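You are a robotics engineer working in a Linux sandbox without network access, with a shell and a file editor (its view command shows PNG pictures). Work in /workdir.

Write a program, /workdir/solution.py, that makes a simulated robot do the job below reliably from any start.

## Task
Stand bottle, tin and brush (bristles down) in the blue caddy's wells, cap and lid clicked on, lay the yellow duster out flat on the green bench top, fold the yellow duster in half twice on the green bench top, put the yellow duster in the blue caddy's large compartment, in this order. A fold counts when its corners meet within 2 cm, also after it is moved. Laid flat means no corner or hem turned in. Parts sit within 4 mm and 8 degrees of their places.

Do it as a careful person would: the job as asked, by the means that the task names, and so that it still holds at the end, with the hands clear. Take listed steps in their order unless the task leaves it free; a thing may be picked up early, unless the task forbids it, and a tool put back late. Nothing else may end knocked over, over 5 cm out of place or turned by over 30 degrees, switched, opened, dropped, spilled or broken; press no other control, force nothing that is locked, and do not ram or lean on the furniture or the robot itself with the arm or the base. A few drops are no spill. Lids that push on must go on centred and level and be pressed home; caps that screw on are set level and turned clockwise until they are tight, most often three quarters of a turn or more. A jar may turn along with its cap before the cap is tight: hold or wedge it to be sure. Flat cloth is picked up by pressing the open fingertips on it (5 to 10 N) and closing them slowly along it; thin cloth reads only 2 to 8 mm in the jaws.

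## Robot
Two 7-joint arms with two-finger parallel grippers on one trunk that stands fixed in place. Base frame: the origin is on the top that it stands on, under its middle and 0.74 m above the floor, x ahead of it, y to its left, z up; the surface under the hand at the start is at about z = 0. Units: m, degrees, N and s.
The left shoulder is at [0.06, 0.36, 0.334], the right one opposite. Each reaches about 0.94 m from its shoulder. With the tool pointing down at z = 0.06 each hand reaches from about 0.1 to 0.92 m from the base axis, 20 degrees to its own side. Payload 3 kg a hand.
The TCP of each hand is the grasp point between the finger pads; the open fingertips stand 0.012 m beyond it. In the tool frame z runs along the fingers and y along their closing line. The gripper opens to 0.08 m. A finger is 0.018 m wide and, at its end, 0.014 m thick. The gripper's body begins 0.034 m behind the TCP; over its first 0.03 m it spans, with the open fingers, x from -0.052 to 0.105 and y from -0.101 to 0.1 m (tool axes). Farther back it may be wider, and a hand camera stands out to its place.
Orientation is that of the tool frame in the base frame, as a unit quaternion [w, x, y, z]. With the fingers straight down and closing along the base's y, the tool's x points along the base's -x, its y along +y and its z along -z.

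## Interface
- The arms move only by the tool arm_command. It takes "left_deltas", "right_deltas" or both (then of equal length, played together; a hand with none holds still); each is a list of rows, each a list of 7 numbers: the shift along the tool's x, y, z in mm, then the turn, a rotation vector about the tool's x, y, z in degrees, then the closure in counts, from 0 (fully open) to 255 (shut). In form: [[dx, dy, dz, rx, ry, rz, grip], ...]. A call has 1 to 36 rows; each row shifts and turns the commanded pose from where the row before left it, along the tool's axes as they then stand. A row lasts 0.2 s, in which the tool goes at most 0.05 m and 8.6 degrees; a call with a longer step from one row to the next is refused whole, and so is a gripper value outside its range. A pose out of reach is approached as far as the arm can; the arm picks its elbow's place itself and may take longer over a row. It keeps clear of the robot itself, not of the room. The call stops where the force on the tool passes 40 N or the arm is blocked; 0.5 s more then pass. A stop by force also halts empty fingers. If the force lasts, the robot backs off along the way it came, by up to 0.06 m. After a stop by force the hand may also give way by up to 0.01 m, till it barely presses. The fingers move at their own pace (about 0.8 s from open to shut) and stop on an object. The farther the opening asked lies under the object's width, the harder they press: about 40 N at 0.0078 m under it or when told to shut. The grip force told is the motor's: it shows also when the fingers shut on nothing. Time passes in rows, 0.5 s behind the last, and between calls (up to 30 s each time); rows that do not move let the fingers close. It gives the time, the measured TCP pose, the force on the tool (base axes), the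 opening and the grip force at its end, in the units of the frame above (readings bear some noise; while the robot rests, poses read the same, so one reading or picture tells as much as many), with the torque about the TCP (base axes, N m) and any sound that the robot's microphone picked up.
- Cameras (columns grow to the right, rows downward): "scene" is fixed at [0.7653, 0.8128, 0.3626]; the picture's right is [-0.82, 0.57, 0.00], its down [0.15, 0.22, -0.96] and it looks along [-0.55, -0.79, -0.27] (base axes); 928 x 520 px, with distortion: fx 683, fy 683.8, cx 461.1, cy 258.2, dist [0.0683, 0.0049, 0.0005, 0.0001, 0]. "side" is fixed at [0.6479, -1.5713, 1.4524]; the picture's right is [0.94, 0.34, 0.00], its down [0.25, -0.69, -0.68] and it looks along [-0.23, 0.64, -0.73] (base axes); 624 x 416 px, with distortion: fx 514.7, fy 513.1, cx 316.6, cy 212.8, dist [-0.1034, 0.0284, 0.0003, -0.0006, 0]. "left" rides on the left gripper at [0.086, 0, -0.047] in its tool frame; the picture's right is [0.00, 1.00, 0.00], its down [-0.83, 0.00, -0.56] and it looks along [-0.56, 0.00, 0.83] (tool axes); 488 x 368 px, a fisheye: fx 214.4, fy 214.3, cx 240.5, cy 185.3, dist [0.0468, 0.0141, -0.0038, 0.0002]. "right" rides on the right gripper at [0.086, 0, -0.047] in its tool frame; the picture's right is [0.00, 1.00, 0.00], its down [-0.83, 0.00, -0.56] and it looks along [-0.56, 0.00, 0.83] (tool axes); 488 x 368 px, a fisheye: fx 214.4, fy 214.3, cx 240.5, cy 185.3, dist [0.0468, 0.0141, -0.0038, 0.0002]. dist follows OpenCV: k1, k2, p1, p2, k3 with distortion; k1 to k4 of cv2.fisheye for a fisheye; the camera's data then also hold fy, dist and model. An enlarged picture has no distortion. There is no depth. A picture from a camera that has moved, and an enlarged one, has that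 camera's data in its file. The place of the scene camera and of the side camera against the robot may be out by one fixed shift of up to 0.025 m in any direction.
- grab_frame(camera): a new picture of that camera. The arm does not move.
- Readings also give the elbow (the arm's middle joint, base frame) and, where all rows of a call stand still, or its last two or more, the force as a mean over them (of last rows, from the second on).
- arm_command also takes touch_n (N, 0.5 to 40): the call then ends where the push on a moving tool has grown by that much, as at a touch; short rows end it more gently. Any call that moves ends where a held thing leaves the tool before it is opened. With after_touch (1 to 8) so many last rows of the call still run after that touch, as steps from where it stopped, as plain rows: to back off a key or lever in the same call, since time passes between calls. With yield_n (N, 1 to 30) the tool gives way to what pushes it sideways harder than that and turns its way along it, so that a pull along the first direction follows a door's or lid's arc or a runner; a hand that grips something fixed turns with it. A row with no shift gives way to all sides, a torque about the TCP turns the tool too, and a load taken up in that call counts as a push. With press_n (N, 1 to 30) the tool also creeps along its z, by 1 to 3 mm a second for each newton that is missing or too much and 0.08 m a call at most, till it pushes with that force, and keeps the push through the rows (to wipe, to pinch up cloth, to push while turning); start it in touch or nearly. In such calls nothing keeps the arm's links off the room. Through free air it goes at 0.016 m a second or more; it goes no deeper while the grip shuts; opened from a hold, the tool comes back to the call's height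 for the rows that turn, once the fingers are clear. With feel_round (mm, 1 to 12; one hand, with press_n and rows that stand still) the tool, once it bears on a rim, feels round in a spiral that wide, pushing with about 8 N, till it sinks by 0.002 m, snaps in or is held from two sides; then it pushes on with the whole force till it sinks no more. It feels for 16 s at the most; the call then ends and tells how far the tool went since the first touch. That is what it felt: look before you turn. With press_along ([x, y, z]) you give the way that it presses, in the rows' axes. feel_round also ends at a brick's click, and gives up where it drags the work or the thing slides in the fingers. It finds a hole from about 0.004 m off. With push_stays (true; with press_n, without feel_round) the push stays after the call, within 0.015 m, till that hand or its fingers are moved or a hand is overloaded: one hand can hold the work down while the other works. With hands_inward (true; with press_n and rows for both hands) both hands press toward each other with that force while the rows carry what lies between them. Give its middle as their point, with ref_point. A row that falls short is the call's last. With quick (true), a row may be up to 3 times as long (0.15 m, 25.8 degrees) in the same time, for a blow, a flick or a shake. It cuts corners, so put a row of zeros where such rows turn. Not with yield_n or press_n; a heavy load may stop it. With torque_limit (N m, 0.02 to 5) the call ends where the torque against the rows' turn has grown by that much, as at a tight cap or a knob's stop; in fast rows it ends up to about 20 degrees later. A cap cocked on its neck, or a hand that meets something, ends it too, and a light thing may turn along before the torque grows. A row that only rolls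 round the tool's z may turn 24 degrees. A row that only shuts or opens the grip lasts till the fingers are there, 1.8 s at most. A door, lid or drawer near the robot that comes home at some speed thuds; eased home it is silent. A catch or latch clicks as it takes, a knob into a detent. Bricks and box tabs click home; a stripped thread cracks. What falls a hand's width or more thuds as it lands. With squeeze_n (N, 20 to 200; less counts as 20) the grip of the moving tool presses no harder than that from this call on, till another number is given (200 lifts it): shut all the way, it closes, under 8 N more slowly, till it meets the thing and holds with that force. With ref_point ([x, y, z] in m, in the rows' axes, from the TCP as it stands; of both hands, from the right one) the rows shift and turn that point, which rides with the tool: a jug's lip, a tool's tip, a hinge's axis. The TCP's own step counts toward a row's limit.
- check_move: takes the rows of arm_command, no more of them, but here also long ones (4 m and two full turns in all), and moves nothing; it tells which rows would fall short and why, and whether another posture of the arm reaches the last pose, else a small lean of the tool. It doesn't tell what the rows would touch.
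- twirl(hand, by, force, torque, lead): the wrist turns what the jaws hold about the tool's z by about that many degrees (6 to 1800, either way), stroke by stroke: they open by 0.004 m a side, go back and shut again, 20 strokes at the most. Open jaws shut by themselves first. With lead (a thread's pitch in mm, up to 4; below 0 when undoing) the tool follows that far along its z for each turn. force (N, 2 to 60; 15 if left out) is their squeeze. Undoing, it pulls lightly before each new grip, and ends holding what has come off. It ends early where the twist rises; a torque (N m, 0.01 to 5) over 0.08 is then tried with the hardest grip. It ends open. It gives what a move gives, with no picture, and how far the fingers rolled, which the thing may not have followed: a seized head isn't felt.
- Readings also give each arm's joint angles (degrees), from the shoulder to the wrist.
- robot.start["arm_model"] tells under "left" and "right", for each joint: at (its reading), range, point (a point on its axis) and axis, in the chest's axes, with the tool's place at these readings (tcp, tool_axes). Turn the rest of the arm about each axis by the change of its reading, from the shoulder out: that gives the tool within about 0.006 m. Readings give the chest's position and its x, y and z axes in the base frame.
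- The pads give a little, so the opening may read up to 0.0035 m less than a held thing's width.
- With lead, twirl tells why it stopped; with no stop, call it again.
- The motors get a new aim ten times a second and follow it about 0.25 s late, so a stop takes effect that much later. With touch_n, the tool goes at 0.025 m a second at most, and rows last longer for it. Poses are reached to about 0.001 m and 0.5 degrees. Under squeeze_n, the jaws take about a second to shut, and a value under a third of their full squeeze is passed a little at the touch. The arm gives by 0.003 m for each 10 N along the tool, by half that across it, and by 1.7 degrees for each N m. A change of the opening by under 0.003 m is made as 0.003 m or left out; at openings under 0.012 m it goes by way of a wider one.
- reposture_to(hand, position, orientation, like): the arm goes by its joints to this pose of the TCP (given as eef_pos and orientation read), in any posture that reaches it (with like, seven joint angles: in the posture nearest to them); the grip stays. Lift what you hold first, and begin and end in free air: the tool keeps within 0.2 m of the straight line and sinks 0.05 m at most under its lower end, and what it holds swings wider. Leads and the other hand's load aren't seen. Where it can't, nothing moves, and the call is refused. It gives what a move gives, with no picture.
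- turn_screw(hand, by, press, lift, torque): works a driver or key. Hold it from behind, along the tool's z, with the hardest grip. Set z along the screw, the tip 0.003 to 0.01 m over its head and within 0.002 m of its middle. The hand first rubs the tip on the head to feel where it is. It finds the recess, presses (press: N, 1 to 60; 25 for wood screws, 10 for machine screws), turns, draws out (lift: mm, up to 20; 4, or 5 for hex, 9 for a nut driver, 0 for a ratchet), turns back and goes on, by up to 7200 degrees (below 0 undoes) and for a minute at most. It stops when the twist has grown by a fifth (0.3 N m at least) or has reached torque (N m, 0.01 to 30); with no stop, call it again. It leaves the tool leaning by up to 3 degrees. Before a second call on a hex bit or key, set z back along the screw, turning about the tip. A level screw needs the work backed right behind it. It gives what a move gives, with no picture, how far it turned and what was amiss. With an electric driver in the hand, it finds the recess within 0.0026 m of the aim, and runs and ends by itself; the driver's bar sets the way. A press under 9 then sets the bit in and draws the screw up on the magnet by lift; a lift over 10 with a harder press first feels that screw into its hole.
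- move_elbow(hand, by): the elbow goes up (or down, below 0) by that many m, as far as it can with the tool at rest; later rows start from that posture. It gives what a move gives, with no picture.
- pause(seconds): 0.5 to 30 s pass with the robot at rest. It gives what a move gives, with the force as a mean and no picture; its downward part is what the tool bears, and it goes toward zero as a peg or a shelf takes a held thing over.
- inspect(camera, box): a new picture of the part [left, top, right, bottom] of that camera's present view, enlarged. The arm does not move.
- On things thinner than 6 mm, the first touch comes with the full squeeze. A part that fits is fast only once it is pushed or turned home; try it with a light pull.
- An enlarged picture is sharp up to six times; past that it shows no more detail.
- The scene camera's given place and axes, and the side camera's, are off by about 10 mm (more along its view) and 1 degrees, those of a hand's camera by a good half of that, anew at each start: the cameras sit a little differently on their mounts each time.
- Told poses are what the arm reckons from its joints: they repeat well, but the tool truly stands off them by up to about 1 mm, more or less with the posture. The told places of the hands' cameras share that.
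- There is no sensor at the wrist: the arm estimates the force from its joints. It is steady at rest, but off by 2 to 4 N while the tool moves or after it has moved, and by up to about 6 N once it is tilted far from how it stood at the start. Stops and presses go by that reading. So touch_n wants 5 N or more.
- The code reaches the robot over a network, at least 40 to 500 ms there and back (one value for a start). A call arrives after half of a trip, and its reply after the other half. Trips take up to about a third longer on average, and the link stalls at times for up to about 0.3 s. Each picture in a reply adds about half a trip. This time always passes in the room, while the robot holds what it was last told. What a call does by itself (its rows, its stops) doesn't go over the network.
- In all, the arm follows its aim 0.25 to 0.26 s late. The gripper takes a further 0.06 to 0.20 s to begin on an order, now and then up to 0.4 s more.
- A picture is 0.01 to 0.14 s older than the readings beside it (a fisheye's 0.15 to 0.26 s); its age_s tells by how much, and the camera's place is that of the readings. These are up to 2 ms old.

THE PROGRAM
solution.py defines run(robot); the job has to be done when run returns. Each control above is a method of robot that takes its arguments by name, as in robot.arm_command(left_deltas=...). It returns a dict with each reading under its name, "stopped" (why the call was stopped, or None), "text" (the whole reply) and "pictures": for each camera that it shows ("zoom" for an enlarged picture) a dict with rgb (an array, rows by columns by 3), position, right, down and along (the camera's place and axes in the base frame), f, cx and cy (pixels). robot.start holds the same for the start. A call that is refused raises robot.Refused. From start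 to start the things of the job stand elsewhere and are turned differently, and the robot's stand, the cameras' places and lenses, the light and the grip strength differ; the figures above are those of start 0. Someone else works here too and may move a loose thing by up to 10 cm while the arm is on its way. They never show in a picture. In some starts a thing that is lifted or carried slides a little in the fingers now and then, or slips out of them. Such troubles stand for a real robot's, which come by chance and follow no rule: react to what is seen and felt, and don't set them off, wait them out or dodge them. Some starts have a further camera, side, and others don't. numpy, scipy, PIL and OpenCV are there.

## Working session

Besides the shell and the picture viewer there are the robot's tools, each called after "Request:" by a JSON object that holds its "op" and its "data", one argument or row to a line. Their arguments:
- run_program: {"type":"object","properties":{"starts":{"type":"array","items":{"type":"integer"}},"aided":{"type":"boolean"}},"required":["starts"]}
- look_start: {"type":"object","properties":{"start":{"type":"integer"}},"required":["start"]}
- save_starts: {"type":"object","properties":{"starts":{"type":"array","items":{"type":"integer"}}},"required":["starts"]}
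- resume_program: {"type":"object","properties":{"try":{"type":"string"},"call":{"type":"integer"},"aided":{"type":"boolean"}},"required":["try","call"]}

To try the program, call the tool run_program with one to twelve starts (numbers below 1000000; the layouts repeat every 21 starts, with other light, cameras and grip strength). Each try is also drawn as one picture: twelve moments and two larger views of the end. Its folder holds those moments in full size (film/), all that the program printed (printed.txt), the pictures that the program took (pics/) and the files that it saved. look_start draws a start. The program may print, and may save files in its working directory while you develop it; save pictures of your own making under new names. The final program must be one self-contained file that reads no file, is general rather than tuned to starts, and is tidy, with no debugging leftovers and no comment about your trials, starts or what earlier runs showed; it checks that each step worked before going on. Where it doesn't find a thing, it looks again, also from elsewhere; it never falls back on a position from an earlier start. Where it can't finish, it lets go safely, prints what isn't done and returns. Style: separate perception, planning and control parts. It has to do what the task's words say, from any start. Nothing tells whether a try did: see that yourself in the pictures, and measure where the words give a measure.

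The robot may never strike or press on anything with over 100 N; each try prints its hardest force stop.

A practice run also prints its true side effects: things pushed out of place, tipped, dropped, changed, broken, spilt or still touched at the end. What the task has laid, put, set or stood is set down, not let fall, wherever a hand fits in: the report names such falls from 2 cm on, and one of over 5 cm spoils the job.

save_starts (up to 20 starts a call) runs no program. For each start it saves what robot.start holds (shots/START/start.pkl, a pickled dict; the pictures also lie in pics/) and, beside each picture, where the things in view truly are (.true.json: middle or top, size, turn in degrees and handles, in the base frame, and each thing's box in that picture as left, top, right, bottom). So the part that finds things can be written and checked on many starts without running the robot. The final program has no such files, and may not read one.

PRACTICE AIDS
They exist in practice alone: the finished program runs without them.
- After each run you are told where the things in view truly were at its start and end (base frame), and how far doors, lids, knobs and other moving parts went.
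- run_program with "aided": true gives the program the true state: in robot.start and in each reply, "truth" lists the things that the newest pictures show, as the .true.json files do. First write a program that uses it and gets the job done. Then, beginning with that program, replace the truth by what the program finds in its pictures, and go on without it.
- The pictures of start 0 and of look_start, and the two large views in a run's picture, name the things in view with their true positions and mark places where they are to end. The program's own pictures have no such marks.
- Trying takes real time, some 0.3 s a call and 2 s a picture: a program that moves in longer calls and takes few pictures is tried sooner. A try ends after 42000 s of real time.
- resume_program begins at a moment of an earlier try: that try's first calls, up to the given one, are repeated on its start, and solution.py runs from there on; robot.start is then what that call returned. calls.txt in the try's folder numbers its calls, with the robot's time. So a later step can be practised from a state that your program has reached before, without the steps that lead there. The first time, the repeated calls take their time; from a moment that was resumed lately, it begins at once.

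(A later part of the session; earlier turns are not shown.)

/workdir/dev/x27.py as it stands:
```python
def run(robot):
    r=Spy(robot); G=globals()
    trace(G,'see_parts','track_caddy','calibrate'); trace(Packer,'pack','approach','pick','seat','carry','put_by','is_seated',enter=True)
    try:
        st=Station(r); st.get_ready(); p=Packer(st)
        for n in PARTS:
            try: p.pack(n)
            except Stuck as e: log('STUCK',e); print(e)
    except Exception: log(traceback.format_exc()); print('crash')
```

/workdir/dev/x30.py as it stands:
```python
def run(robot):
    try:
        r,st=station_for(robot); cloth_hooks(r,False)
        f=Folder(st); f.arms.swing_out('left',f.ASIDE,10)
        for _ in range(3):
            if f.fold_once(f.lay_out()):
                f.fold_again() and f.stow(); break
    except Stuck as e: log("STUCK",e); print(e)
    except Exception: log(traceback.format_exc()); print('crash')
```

View /workdir/my/m1.png

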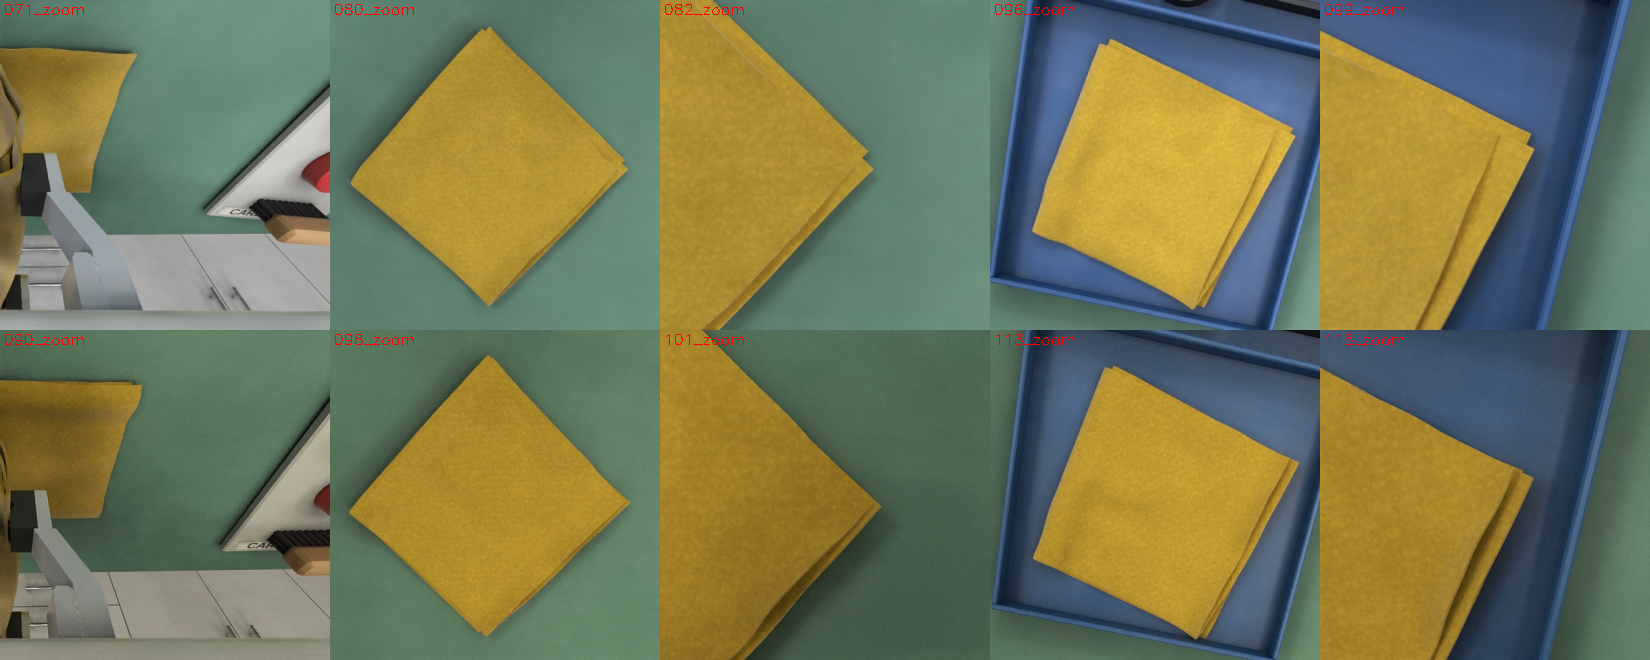

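```bash
cd /workdir && wc -l src/*.py dev/hook.py dev/clothhook.py dev/x27.py dev/x30.py && cat src/a_common.py && cat src/e_job.py
```

```text
  149 src/a_common.py
  394 src/b_see.py
  404 src/c_plan.py
  159 src/d_control.py
  220 src/e_job.py
  185 src/f_fold.py
   55 dev/hook.py
   50 dev/clothhook.py
    9 dev/x27.py
    9 dev/x30.py
 1634 total
"""Packs the panel-care kit into its caddy, then lays out, folds and stows the duster.

Everything is reckoned in the bench frame: the base frame turned so that u runs along the
bench and v across it.  Lengths are in metres, angles in degrees.
"""
from collections import namedtuple
from itertools import chain, combinations, islice, product

import cv2
import numpy as np
from scipy.spatial import cKDTree
from scipy.spatial.transform import Rotation


# ======================================================================================
# Geometry and the shapes of things
# ======================================================================================

def turn(axes, *angles):
    """Rotation matrix of successive turns about the moving axes."""
    return Rotation.from_euler(axes, angles if len(angles) > 1 else angles[0], degrees=True).as_matrix()


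def heading(angle):
    return np.array([np.cos(np.radians(angle)), np.sin(np.radians(angle))])


def bearing(vector):
    return float(np.degrees(np.arctan2(vector[1], vector[0])))


def wrap(angle, about=0.0, period=360.0):
    """The equivalent of an angle that is nearest to another."""
    return about + (angle - about + period / 2) % period - period / 2


def length(vector):
    return np.linalg.norm(vector, axis=-1)


def unit(vector):
    return vector / np.maximum(length(vector)[..., None], 1e-12)


def left_of(vector):
    """A level vector turned a quarter anticlockwise."""
    return vector @ [[0, 1], [-1, 0]]


def ring(radius, z, count=96):
    return np.column_stack([radius * heading(np.arange(count) * 360 / count).T, np.full(count, z)])


def corners(half_u, half_v, z):
    return np.array([[half_u, half_v, z], [-half_u, half_v, z], [-half_u, -half_v, z], [half_u, -half_v, z]])


def lathe(*profile):
    """Points of a round body, from (radius, height) pairs."""
    return np.vstack([ring(radius, z) for radius, z in profile])


UP = np.array([0.0, 0.0, 1.0])
TO_BENCH = turn('Z', 45)
BENCH = (-0.29, 0.89, -0.34, 0.44)          # u and v limits of the bench top
HANDS = ('left', 'right')
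FINGERS_DOWN = np.diag([-1.0, 1.0, -1.0])


def on_bench(point, margin=0.0):
    return BENCH[0] + margin < point[0] < BENCH[1] - margin and BENCH[2] + margin < point[1] < BENCH[3] - margin


class Pose(namedtuple('Pose', 'u v z yaw pitch roll gap', defaults=(0.0, 0.0, 0.08))):
    """A hand's pose.  At yaw 0 its camera is on the -u side and its jaws close along v;
    a positive pitch points the fingers toward the camera's side."""

    @property
    def point(self):
        return np.array(self[:3])

    @property
    def axes(self):
        return turn('Z', self.yaw) @ FINGERS_DOWN @ turn('XY', self.roll, self.pitch)

    def but(self, **changes):
        return self._replace(**changes)

    def shifted(self, du=0.0, dv=0.0, dz=0.0):
        return self.but(u=self.u + du, v=self.v + dv, z=self.z + dz)


class Place(namedtuple('Place', 'u v z yaw tilt roll', defaults=(0.0, 0.0, 0.0))):
    """Where a thing's own frame is: its foot's middle, and how it is turned."""

    @property
    def point(self):
        return np.array(self[:3])

    @property
    def axes(self):
        return turn('ZYX', self.yaw, self.tilt, self.roll)

    def carry(self, points):
        return self.point + np.asarray(points) @ self.axes.T

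    @property
    def upright(self):
        return self.tilt == 0 and self.roll == 0


CADDY_HALF, CADDY_FLOOR, CADDY_RIM = (0.110, 0.145), 0.004, 0.023
COMPARTMENT = (0.0, 0.040)                  # middle of the large compartment, in the caddy
COMPARTMENT_HALF = (0.106, 0.101)
BOARD_TOP = 0.008
DUSTER_SIDE = 0.296

# colour: the colour that a part is known by;  patch: points of the surface of that colour
# hull: points of the whole part;  width: across the jaws;  grip: height of the grasp point
# well: its place in the caddy;  seat: height of its foot there;  mouth: height where it enters
# host: the part that it clicks on to
Part = namedtuple('Part', 'colour patch hull width height grip well seat mouth host', defaults=(None,))

CAP_HULL = lathe((0.0125, 0.0), (0.0125, 0.0225))
LID_HULL = lathe((0.025, 0.0), (0.025, 0.0125))
BRUSH_BACK = np.vstack([corners(0.0335, 0.0095, 0.017), corners(0.035, 0.009, 0.019), corners(0.033, 0.011, 0.019),
                        corners(0.035, 0.009, 0.031), corners(0.033, 0.011, 0.031), corners(0.032, 0.008, 0.034)])
PARTS = {
    'bottle': Part('teal', lathe((0.0169, 0.0295), (0.0169, 0.0552)),
                   lathe((0.017, 0.0), (0.017, 0.063), (0.0095, 0.079), (0.005, 0.086)),
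                   0.034, 0.086, 0.052, (0.074, -0.103), CADDY_FLOOR, 0.026),
    'tin': Part('cream', ring(0.0205, 0.0338), lathe((0.024, 0.0), (0.024, 0.034)),
                0.048, 0.034, 0.036, (0.012, -0.103), CADDY_FLOOR, 0.018),
    'brush': Part('wood', BRUSH_BACK, np.vstack([BRUSH_BACK, corners(0.032, 0.009, 0.0)]),
                  0.022, 0.034, 0.034, (-0.062, -0.103), CADDY_FLOOR, 0.020),
    'cap': Part('teal', CAP_HULL, CAP_HULL, 0.026, 0.023, 0.0165, (0.074, -0.103), 0.0725, 0.090, 'bottle'),
    'lid': Part('red', LID_HULL, LID_HULL, 0.050, 0.013, 0.0160, (0.012, -0.103), 0.030, 0.038, 'tin'),
}


def seat_of(name, caddy):
    """The place where a part is to end."""
    return Place(*caddy.carry([*PARTS[name].well, PARTS[name].seat]), caddy.yaw)


def in_caddy(point, caddy, margin=0.0):
    return (np.abs((point - caddy.point) @ caddy.axes)[:2] < np.add(CADDY_HALF, margin)).all()


# ======================================================================================
# The job
# ======================================================================================

class Stuck(Exception):
    """A step that can't be finished."""


class Station:
    """The robot at its bench: finds things and keeps track of them."""
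    PARKED = Pose(-0.125, 0.75, 0.293, 0, 5), (45, -40, -70, 135, -45, 70, -45)
    LOOKOUTS = ((0.40, 0.20, 0.42, 100), (0.12, 0.20, 0.36, 150), (0.62, 0.10, 0.42, 60), (0.50, -0.10, 0.42, 20))

    def __init__(self, robot):
        self.arms = Arms(robot)
        self.eye = Eye(robot, self.arms)
        self.scene = Scene({hand: self.arms.shoulder(hand) for hand in HANDS})

    @property
    def here(self):
        return self.arms.pose('right')

    def go(self, path, pace=BRISK, **options):
        return self.arms.move({'right': path}, pace, **options)

    def rise(self, z=0.16):
        return self.here.z > z - 0.01 or self.go(self.here.but(z=z), FAST)

    def travel(self, pose):
        """Takes the empty right hand to a pose in free air."""
        self.rise()
        path = [pose.but(z=max(pose.z, 0.16)), pose]
        return self.go(path, FAST, rest=1) or (self.arms.swing_out('right', path[0]) and self.go(pose, rest=1))

    def stage(self, point, anew=False):
        """Puts the hand short of a point, in an easy posture and with the point in the camera's view."""
        yaw = self.scene.easy_yaw(point)
        u, v = point[:2] - (0.12 if point[0] < 0.15 else 0.0) * heading(yaw)
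        self.rise()
        if anew or length(self.here.point[:2] - (u, v)) > 0.2:
            self.arms.swing_out('right', Pose(u, max(v, 0.2) if u < 0.15 else v, 0.17, yaw, -15), 35)

    def lookouts(self):
        for lookout in self.LOOKOUTS:
            if self.travel(self.eye.over(*lookout)):
                yield self.eye.look()

    def get_ready(self):
        """Clears the left arm away, finds the caddy and calibrates the hand's camera on it."""
        self.arms.swing('left', *self.PARKED)
        for overview in self.lookouts():
            self.eye.cast = overview.cast = bench_tint(overview)
            caddy = find_caddy(overview)
            if caddy is None:
                continue
            well, pictures = seat_of('tin', caddy).point + 0.016 * UP, [overview]
            for turn_by in (-90, 0, 90):
                self.travel(Pose(well[0], well[1], 0.16, self.scene.easy_yaw(well) + turn_by, -8))
                pictures += [self.eye.look(), self.eye.zoom(well, 0.11)]
            self.eye.mount, self.scene.caddy, misfit = calibrate(pictures, caddy)
            if misfit < 0.0005:
                self.scene.parts = see_parts(overview, PARTS, self.scene.caddy)
                self.note_heap(overview)
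                return
        raise Stuck('the caddy was not found')

    def note_heap(self, picture):
        outline = duster_outline(picture, 0.01)
        if outline is not None:
            middle = middle_of(outline)
            self.scene.duster = np.vstack([np.insert(middle + share * (outline - middle), 2, z, axis=1)
                                           for share, z in ((1.0, 0.03), (0.7, 0.07))])

    def update_caddy(self, picture):
        """Follows the caddy in a picture; False if it is no longer about where it was."""
        caddy = track_caddy(picture, self.scene.caddy)
        if caddy is None:
            rough = find_caddy(picture)
            caddy = rough and track_caddy(picture, rough)
        if caddy is not None:
            for name, place in self.scene.parts.items():
                if in_caddy(place.point, self.scene.caddy):
                    point = caddy.carry((place.point - self.scene.caddy.point) @ self.scene.caddy.axes)
                    self.scene.parts[name] = Place(*point, place.yaw + caddy.yaw - self.scene.caddy.yaw, *place[4:])
            self.scene.caddy = caddy
        return caddy is not None

    def see(self, name, picture):
        """Notes a part's place from a picture; False if it doesn't show."""
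        seen = see_parts(picture, [name], self.scene.caddy)
        self.scene.parts.update(seen)
        return bool(seen)

    def search(self, name):
        """Looks for a part, first from where the hand is and then all over the bench."""
        if self.see(name, self.eye.look()):
            return
        for picture in self.lookouts():
            self.update_caddy(picture)
            if self.see(name, picture):
                return
        raise Stuck(f'the {name} was not found')


class Packer:
    """Stands the parts in the caddy and clicks the cap and the lid on."""

    def __init__(self, station):
        self.station, self.arms, self.eye, self.scene = station, station.arms, station.eye, station.scene
        self.go = station.go

    def pack(self, name):
        for _ in range(6):
            if name not in self.scene.parts:
                self.station.search(name)
            grasp = self.approach(name)
            if grasp and self.pick(name, grasp) and self.seat(name, grasp) and self.is_seated(name):
                return
        raise Stuck(f'the {name} could not be put in its place')

    def hover(self, name, grasp):
        top = self.scene.parts[name].carry(PARTS[name].hull)[:, 2].max()
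        return grasp.but(z=top + 0.045)

    def approach(self, name):
        """Brings the hand over a part and sights it from there.  Returns the grasp, or None."""
        for attempt in range(3):
            self.station.stage(self.scene.parts[name].point, anew=attempt == 1)
            self.station.see(name, self.eye.look())
            grasp = next((grasp for grasp in islice(grasps(name, self.scene), 6 * (attempt + 1)) if self.arms.can_move(
                {'right': [grasp.but(z=0.15), self.hover(name, grasp), grasp]})), None)
            if grasp is None:
                continue
            hover = self.hover(name, grasp)
            self.go([hover.but(z=max(hover.z + 0.02, 0.12)), hover], rest=1)
            if not self.station.see(name, self.eye.zoom(grasp.point - 0.01 * UP, 0.07)):
                break
            place = self.scene.parts[name]
            if place.upright and length((place.point - grasp.point)[:2]) < 0.02:
                yaw = wrap(place.yaw, grasp.yaw, 180) if name == 'brush' else grasp.yaw
                return grasp.but(u=place.u, v=place.v, z=place.z + PARTS[name].grip, yaw=yaw)
        del self.scene.parts[name]
        self.station.rise()
        return None

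    def holds(self, name):
        return -0.005 < self.arms.gap('right') - PARTS[name].width < 0.003

    def pick(self, name, grasp):
        shut = grasp.but(gap=0.0)
        if (self.go([grasp.but(z=self.station.here.z), grasp], STEADY)
                and self.go([shut, shut.shifted(dz=0.012)], STEADY) and self.holds(name)):
            return True
        return self.let_go(name)

    def let_go(self, name, lost=True):
        """Opens the jaws and lifts the hand clear."""
        here = self.station.here.but(gap=min(0.08, PARTS[name].width + 0.012))
        self.go([here, here.but(z=max(here.z + 0.06, 0.16))], rest=1)
        if lost:
            self.scene.parts.pop(name, None)
        return False

    def carry(self, name, grasp, target, height):
        """Carries the held part until its foot is at a height over a target.  Returns the pose that sets it there."""
        hold = hold_of(grasp, self.scene.parts[name])
        options = settings(name, self.scene, grasp, target)[:3]
        for lift in (0.0, 0.04, 0.1):
            for setting in options:
                above = setting.shifted(dz=height - target.z)
                route = carry_route(name, self.scene, hold, self.station.here, above)
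                route = [pose.shifted(dz=lift) for pose in route[:-1]] + route[-1:]
                if self.arms.can_move({'right': route + [setting]}):
                    return setting if self.go(route, STEADY, rest=1) and self.holds(name) else None
        return None

    def seat(self, name, grasp):
        """Carries the held part to its seat, puts it in and lets go."""
        part = PARTS[name]
        setting = self.carry(name, grasp, seat_of(name, self.scene.caddy), part.mouth + 0.022)
        for nudge in (0.0, 0.0025, -0.0025):
            if setting is None or not self.holds(name):
                return self.let_go(name)
            before = seat_of(name, self.scene.caddy)
            self.station.update_caddy(self.eye.look())
            seat = seat_of(name, self.scene.caddy)
            setting = setting.but(u=seat.u, v=seat.v, yaw=setting.yaw + seat.yaw - before.yaw, gap=0.0)
            aim = setting.shifted(*nudge * heading(setting.yaw))
            self.arms.sounds = ''
            self.go([aim.but(z=self.station.here.z), aim.shifted(dz=part.mouth - part.seat + 0.008)], STEADY)
            self.go(aim.shifted(dz=-0.004), SLOW, touch_n=8)
            if part.host:
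                for force in (15, 28):
                    if 'snap' not in self.arms.sounds and self.station.here.z < aim.z + 0.014:
                        self.arms.press('right', force, 5)
            if self.station.here.z < aim.z + 0.009:
                self.scene.parts[name] = seat
                self.let_go(name, lost=False)
                return True
            self.go(aim.shifted(dz=part.mouth - part.seat + 0.022), rest=1)
        return self.put_by(name, grasp)

    def put_by(self, name, grasp):
        """Stands the held part on the bare bench, to be taken afresh."""
        spot = free_spots(self.scene, self.station.here.point, name)[0]
        setting = self.carry(name, grasp, Place(*spot, self.scene.caddy.yaw), 0.012)
        if setting:
            self.go(setting.but(gap=0.0).shifted(dz=-0.004), SLOW, touch_n=6)
        return self.let_go(name)

    def is_seated(self, name):
        self.station.update_caddy(self.eye.look())
        seat = seat_of(name, self.scene.caddy)
        del self.scene.parts[name]
        if not (self.station.see(name, self.eye.zoom(seat.point + 0.03 * UP, 0.07))
                or self.station.see(name, self.eye.look())):
            return False
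        return self.scene.parts[name].upright and length(self.scene.parts[name].point - seat.point) < 0.004
```

```bash
cd /workdir && cat src/d_control.py && cat dev/x27.py dev/x30.py dev/build.sh
```

```text
# ======================================================================================
# Control
# ======================================================================================

ROW_TIME = 0.2
Pace = namedtuple('Pace', 'speed spin quick')        # m/s, degrees/s, whether rows are quick ones
FAST, BRISK = Pace(0.40, 90, True), Pace(0.23, 41, False)
STEADY, GENTLE, SLOW = Pace(0.14, 41, False), Pace(0.10, 30, False), Pace(0.025, 10, False)


class Arms:
    """Moves the hands through lists of poses and keeps the newest readings."""

    def __init__(self, robot):
        self.robot = robot
        self.state = robot.start
        self.model = robot.start['arm_model']
        self.chest = np.array(robot.start['chest position'])
        self.aim = {hand: Pose(0, 0, 0, 45, gap=self.gap(hand)) for hand in HANDS}
        self.sounds = ''

    def gap(self, hand):
        return self.state[hand + '_finger_gap']

    def force(self, hand):
        return TO_BENCH @ self.state[hand + '_contact_force']

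    def shoulder(self, hand):
        return TO_BENCH @ (self.chest + self.model[hand]['point'][0])

    def stands_easy(self, hand):
        """Whether the elbow is up and the upper arm untwisted, which keeps the arms apart."""
        return self.state[hand + '_elbow'][2] > 0.58 and abs(self.state[hand + '_joint angles'][2]) < 22

    def pose(self, hand):
        w, x, y, z = self.state[hand + '_orientation']
        axes = TO_BENCH @ Rotation.from_quat([x, y, z, w]).as_matrix() @ FINGERS_DOWN
        yaw, roll, pitch = Rotation.from_matrix(axes).as_euler('ZXY', degrees=True)
        aim = self.aim[hand]
        return Pose(*TO_BENCH @ self.state[hand + '_eef_pos'], wrap(yaw, aim.yaw), pitch, -roll, aim.gap)

    def steps(self, paths, pace):
        """For each hand, its pose now and after each row on the way through its path.  The hands keep abreast."""
        paths = {hand: np.array([self.pose(hand), *(path if isinstance(path, list) else [path])])
                 for hand, path in paths.items()}
        spans = np.array([np.diff(path, axis=0) for path in paths.values()])
        times = np.maximum(length(spans[..., :3]) / pace.speed, np.abs(spans[..., 3:6]).sum(axis=-1) / pace.spin)
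        counts = np.maximum(np.ceil(times.max(axis=0) / ROW_TIME - 1e-6), 1).astype(int)
        return {hand: [Pose(*path[0])] + [Pose(*values[:6], end[6]) for start, end, count in zip(path, path[1:], counts)
                                          for values in np.linspace(start, end, count + 1)[1:]]
                for hand, path in paths.items()}

    @staticmethod
    def rows(steps, first=0):
        """One call's worth of rows, from a step on."""
        def row(a, b):
            spin = Rotation.from_matrix(a.axes.T @ b.axes).as_rotvec(degrees=True)
            return np.round([*1000 * (b.point - a.point) @ a.axes, *spin, 255 * np.clip(1 - b.gap / 0.08, 0, 1)], 4).tolist()

        return {hand + '_deltas': list(map(row, poses[first:], poses[first + 1:first + 37])) for hand, poses in steps.items()}

    def note(self, reply):
        self.state = reply
        self.sounds += str(reply.get('heard', ''))

    def move(self, paths, pace=BRISK, rest=0, **options):
        """Leads hands through poses and lets them rest for so many rows; False if they are stopped."""
        steps = {hand: poses + poses[-1:] * rest for hand, poses in self.steps(paths, pace).items()}
        self.aim.update({hand: poses[-1] for hand, poses in steps.items()})
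        hand, poses = next(iter(steps.items()))
        for first in range(0, len(poses) - 1, 36):
            self.note(self.robot.arm_command(**self.rows(steps, first), **options, **({'quick': True} if pace.quick else {})))
            if 'left the tool' in str(self.state['stopped']) and not options and self.bear(steps):
                done = min(np.argmin([length(pose.point - self.pose(hand).point) for pose in poses[1:]]) + 2, len(poses))
                return done == len(poses) or self.move({hand: steps[hand][done:] for hand in steps}, pace)
            if self.state['stopped'] or any('out of reach' in key for key in self.state):
                return False
        return True

    def can_move(self, paths):
        return 'fall short' not in self.robot.check_move(**self.rows(self.steps(paths, Pace(0.5, 100, True))))['text']

    def bear(self, hands):
        """Whether the jaws of all these hands are held apart by something."""
        return all(self.gap(hand) > self.aim[hand].gap + 0.0009 for hand in hands)

    def press(self, hand, force, rows, **options):
        """Presses straight down, however the hand leans."""
        pose = self.pose(hand)
        return self.move({hand: pose}, rest=rows - 1, press_n=force, press_along=(-UP @ pose.axes).tolist(), **options)

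    def pinch(self, hands, force, sweep=(0.0, 0.0), holds=(0.0,)):
        """Presses the open fingertips on cloth and closes them along it; with `sweep`, one finger stays
        where it is while the other closes that way.  The jaws end at the first of the openings `holds` that
        bears on the cloth, since a harder grip squeezes inner layers out.  False if a hand got nothing."""
        paths, sweep, loose = {}, np.array(sweep), hands
        for hand in hands:
            pose = self.pose(hand)
            gaps = np.linspace(pose.gap, 0.015, int(max(self.aim[hand].gap for hand in hands) / 0.009) + 1)
            paths[hand] = [pose] * 3 + [pose.but(gap=gap).shifted(*(pose.gap - gap) / 2 * sweep).shifted(0.0003 * (i % 2))
                                        for i, gap in enumerate(gaps)][1:]
        self.move(paths, press_n=force)
        if max(self.gap(hand) for hand in hands) > 0.02:
            return False
        for before, gap in zip((0.015, *holds), holds):
            self.move({hand: self.pose(hand).but(gap=gap).shifted(*(before - gap) / 3 * sweep, 0.001) for hand in loose})
            loose = [hand for hand in hands if not self.bear([hand])]
            if not loose:
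                return all(self.gap(hand) < 0.016 for hand in hands)
        return False

    def swing(self, hand, pose, joints):
        """Goes to a pose by the joints, into the posture nearest to the given one."""
        x, y, z, w = Rotation.from_matrix(TO_BENCH.T @ pose.axes).as_quat()
        try:
            self.note(self.robot.reposture_to(hand=hand, position=(pose.point @ TO_BENCH).tolist(),
                                              orientation=[w, x, y, z], like=[float(q) for q in joints]))
        except self.robot.Refused:
            return False
        self.aim[hand] = pose.but(gap=self.aim[hand].gap)
        return not self.state['stopped']

    def swing_out(self, hand, pose, elbow=30):
        """Goes to a pose with the elbow swung outward, away from the post between the arms."""
        side = 1 if hand == 'right' else -1
        toward = bearing(pose.point - self.shoulder(hand))
        wrist = side * (toward - pose.yaw) + 0.4 * elbow
        return self.swing(hand, pose, [side * (toward - 45) - elbow, 20, elbow, 130, -0.7 * elbow, 40, wrist])


class Eye:
    """The right hand's camera."""

    def __init__(self, robot, arms):
        self.robot, self.arms = robot, arms
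        self.mount, self.cast = np.zeros(6), np.zeros(2)
        self.lens = Picture(robot.start['pictures']['right'], self.mount)
        pose = arms.pose('right')
        self.offset, self.attitude = (self.lens.origin - pose.point) @ pose.axes, pose.axes.T @ self.lens.axes

    def over(self, u, v, z, yaw, pitch=20.0):
        """The hand's pose that puts the camera at a point."""
        return Pose(*(np.array([u, v, z]) - Pose(0, 0, 0, yaw, pitch).axes @ self.offset), yaw, pitch)

    def look(self):
        return Picture(self.robot.grab_frame(camera='right')['pictures']['right'], self.mount, self.cast)

    def zoom(self, point, radius):
        """An enlarged picture of a ball about a point."""
        pose = self.arms.pose('right')
        self.lens.told_origin, self.lens.told_axes = pose.point + pose.axes @ self.offset, pose.axes @ self.attitude
        self.lens.remount(self.mount)
        size = np.array(self.lens.rgb.shape[1::-1])
        half = np.clip(np.arctan(radius / length(point - self.lens.origin)) * self.lens.focal[0], 30, 150)
        middle = np.clip(self.lens.project(np.array(point)), half, size - half)
        box = [int(x) for x in (*(middle - half), *(middle + half))]
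        return Picture(self.robot.inspect(camera='right', box=box)['pictures']['zoom'], self.mount, self.cast)


def run(robot):
    r=Spy(robot); G=globals()
    trace(G,'see_parts','track_caddy','calibrate'); trace(Packer,'pack','approach','pick','seat','carry','put_by','is_seated',enter=True)
    try:
        st=Station(r); st.get_ready(); p=Packer(st)
        for n in PARTS:
            try: p.pack(n)
            except Stuck as e: log('STUCK',e); print(e)
    except Exception: log(traceback.format_exc()); print('crash')
def run(robot):
    try:
        r,st=station_for(robot); cloth_hooks(r,False)
        f=Folder(st); f.arms.swing_out('left',f.ASIDE,10)
        for _ in range(3):
            if f.fold_once(f.lay_out()):
                f.fold_again() and f.stow(); break
    except Stuck as e: log("STUCK",e); print(e)
    except Exception: log(traceback.format_exc()); print('crash')
#!/bin/bash
# usage: build.sh [extra files]  -> solution.py
cd /workdir; cat src/*.py "$@" > solution.py; python3 -m py_compile solution.py && wc -l solution.py
```

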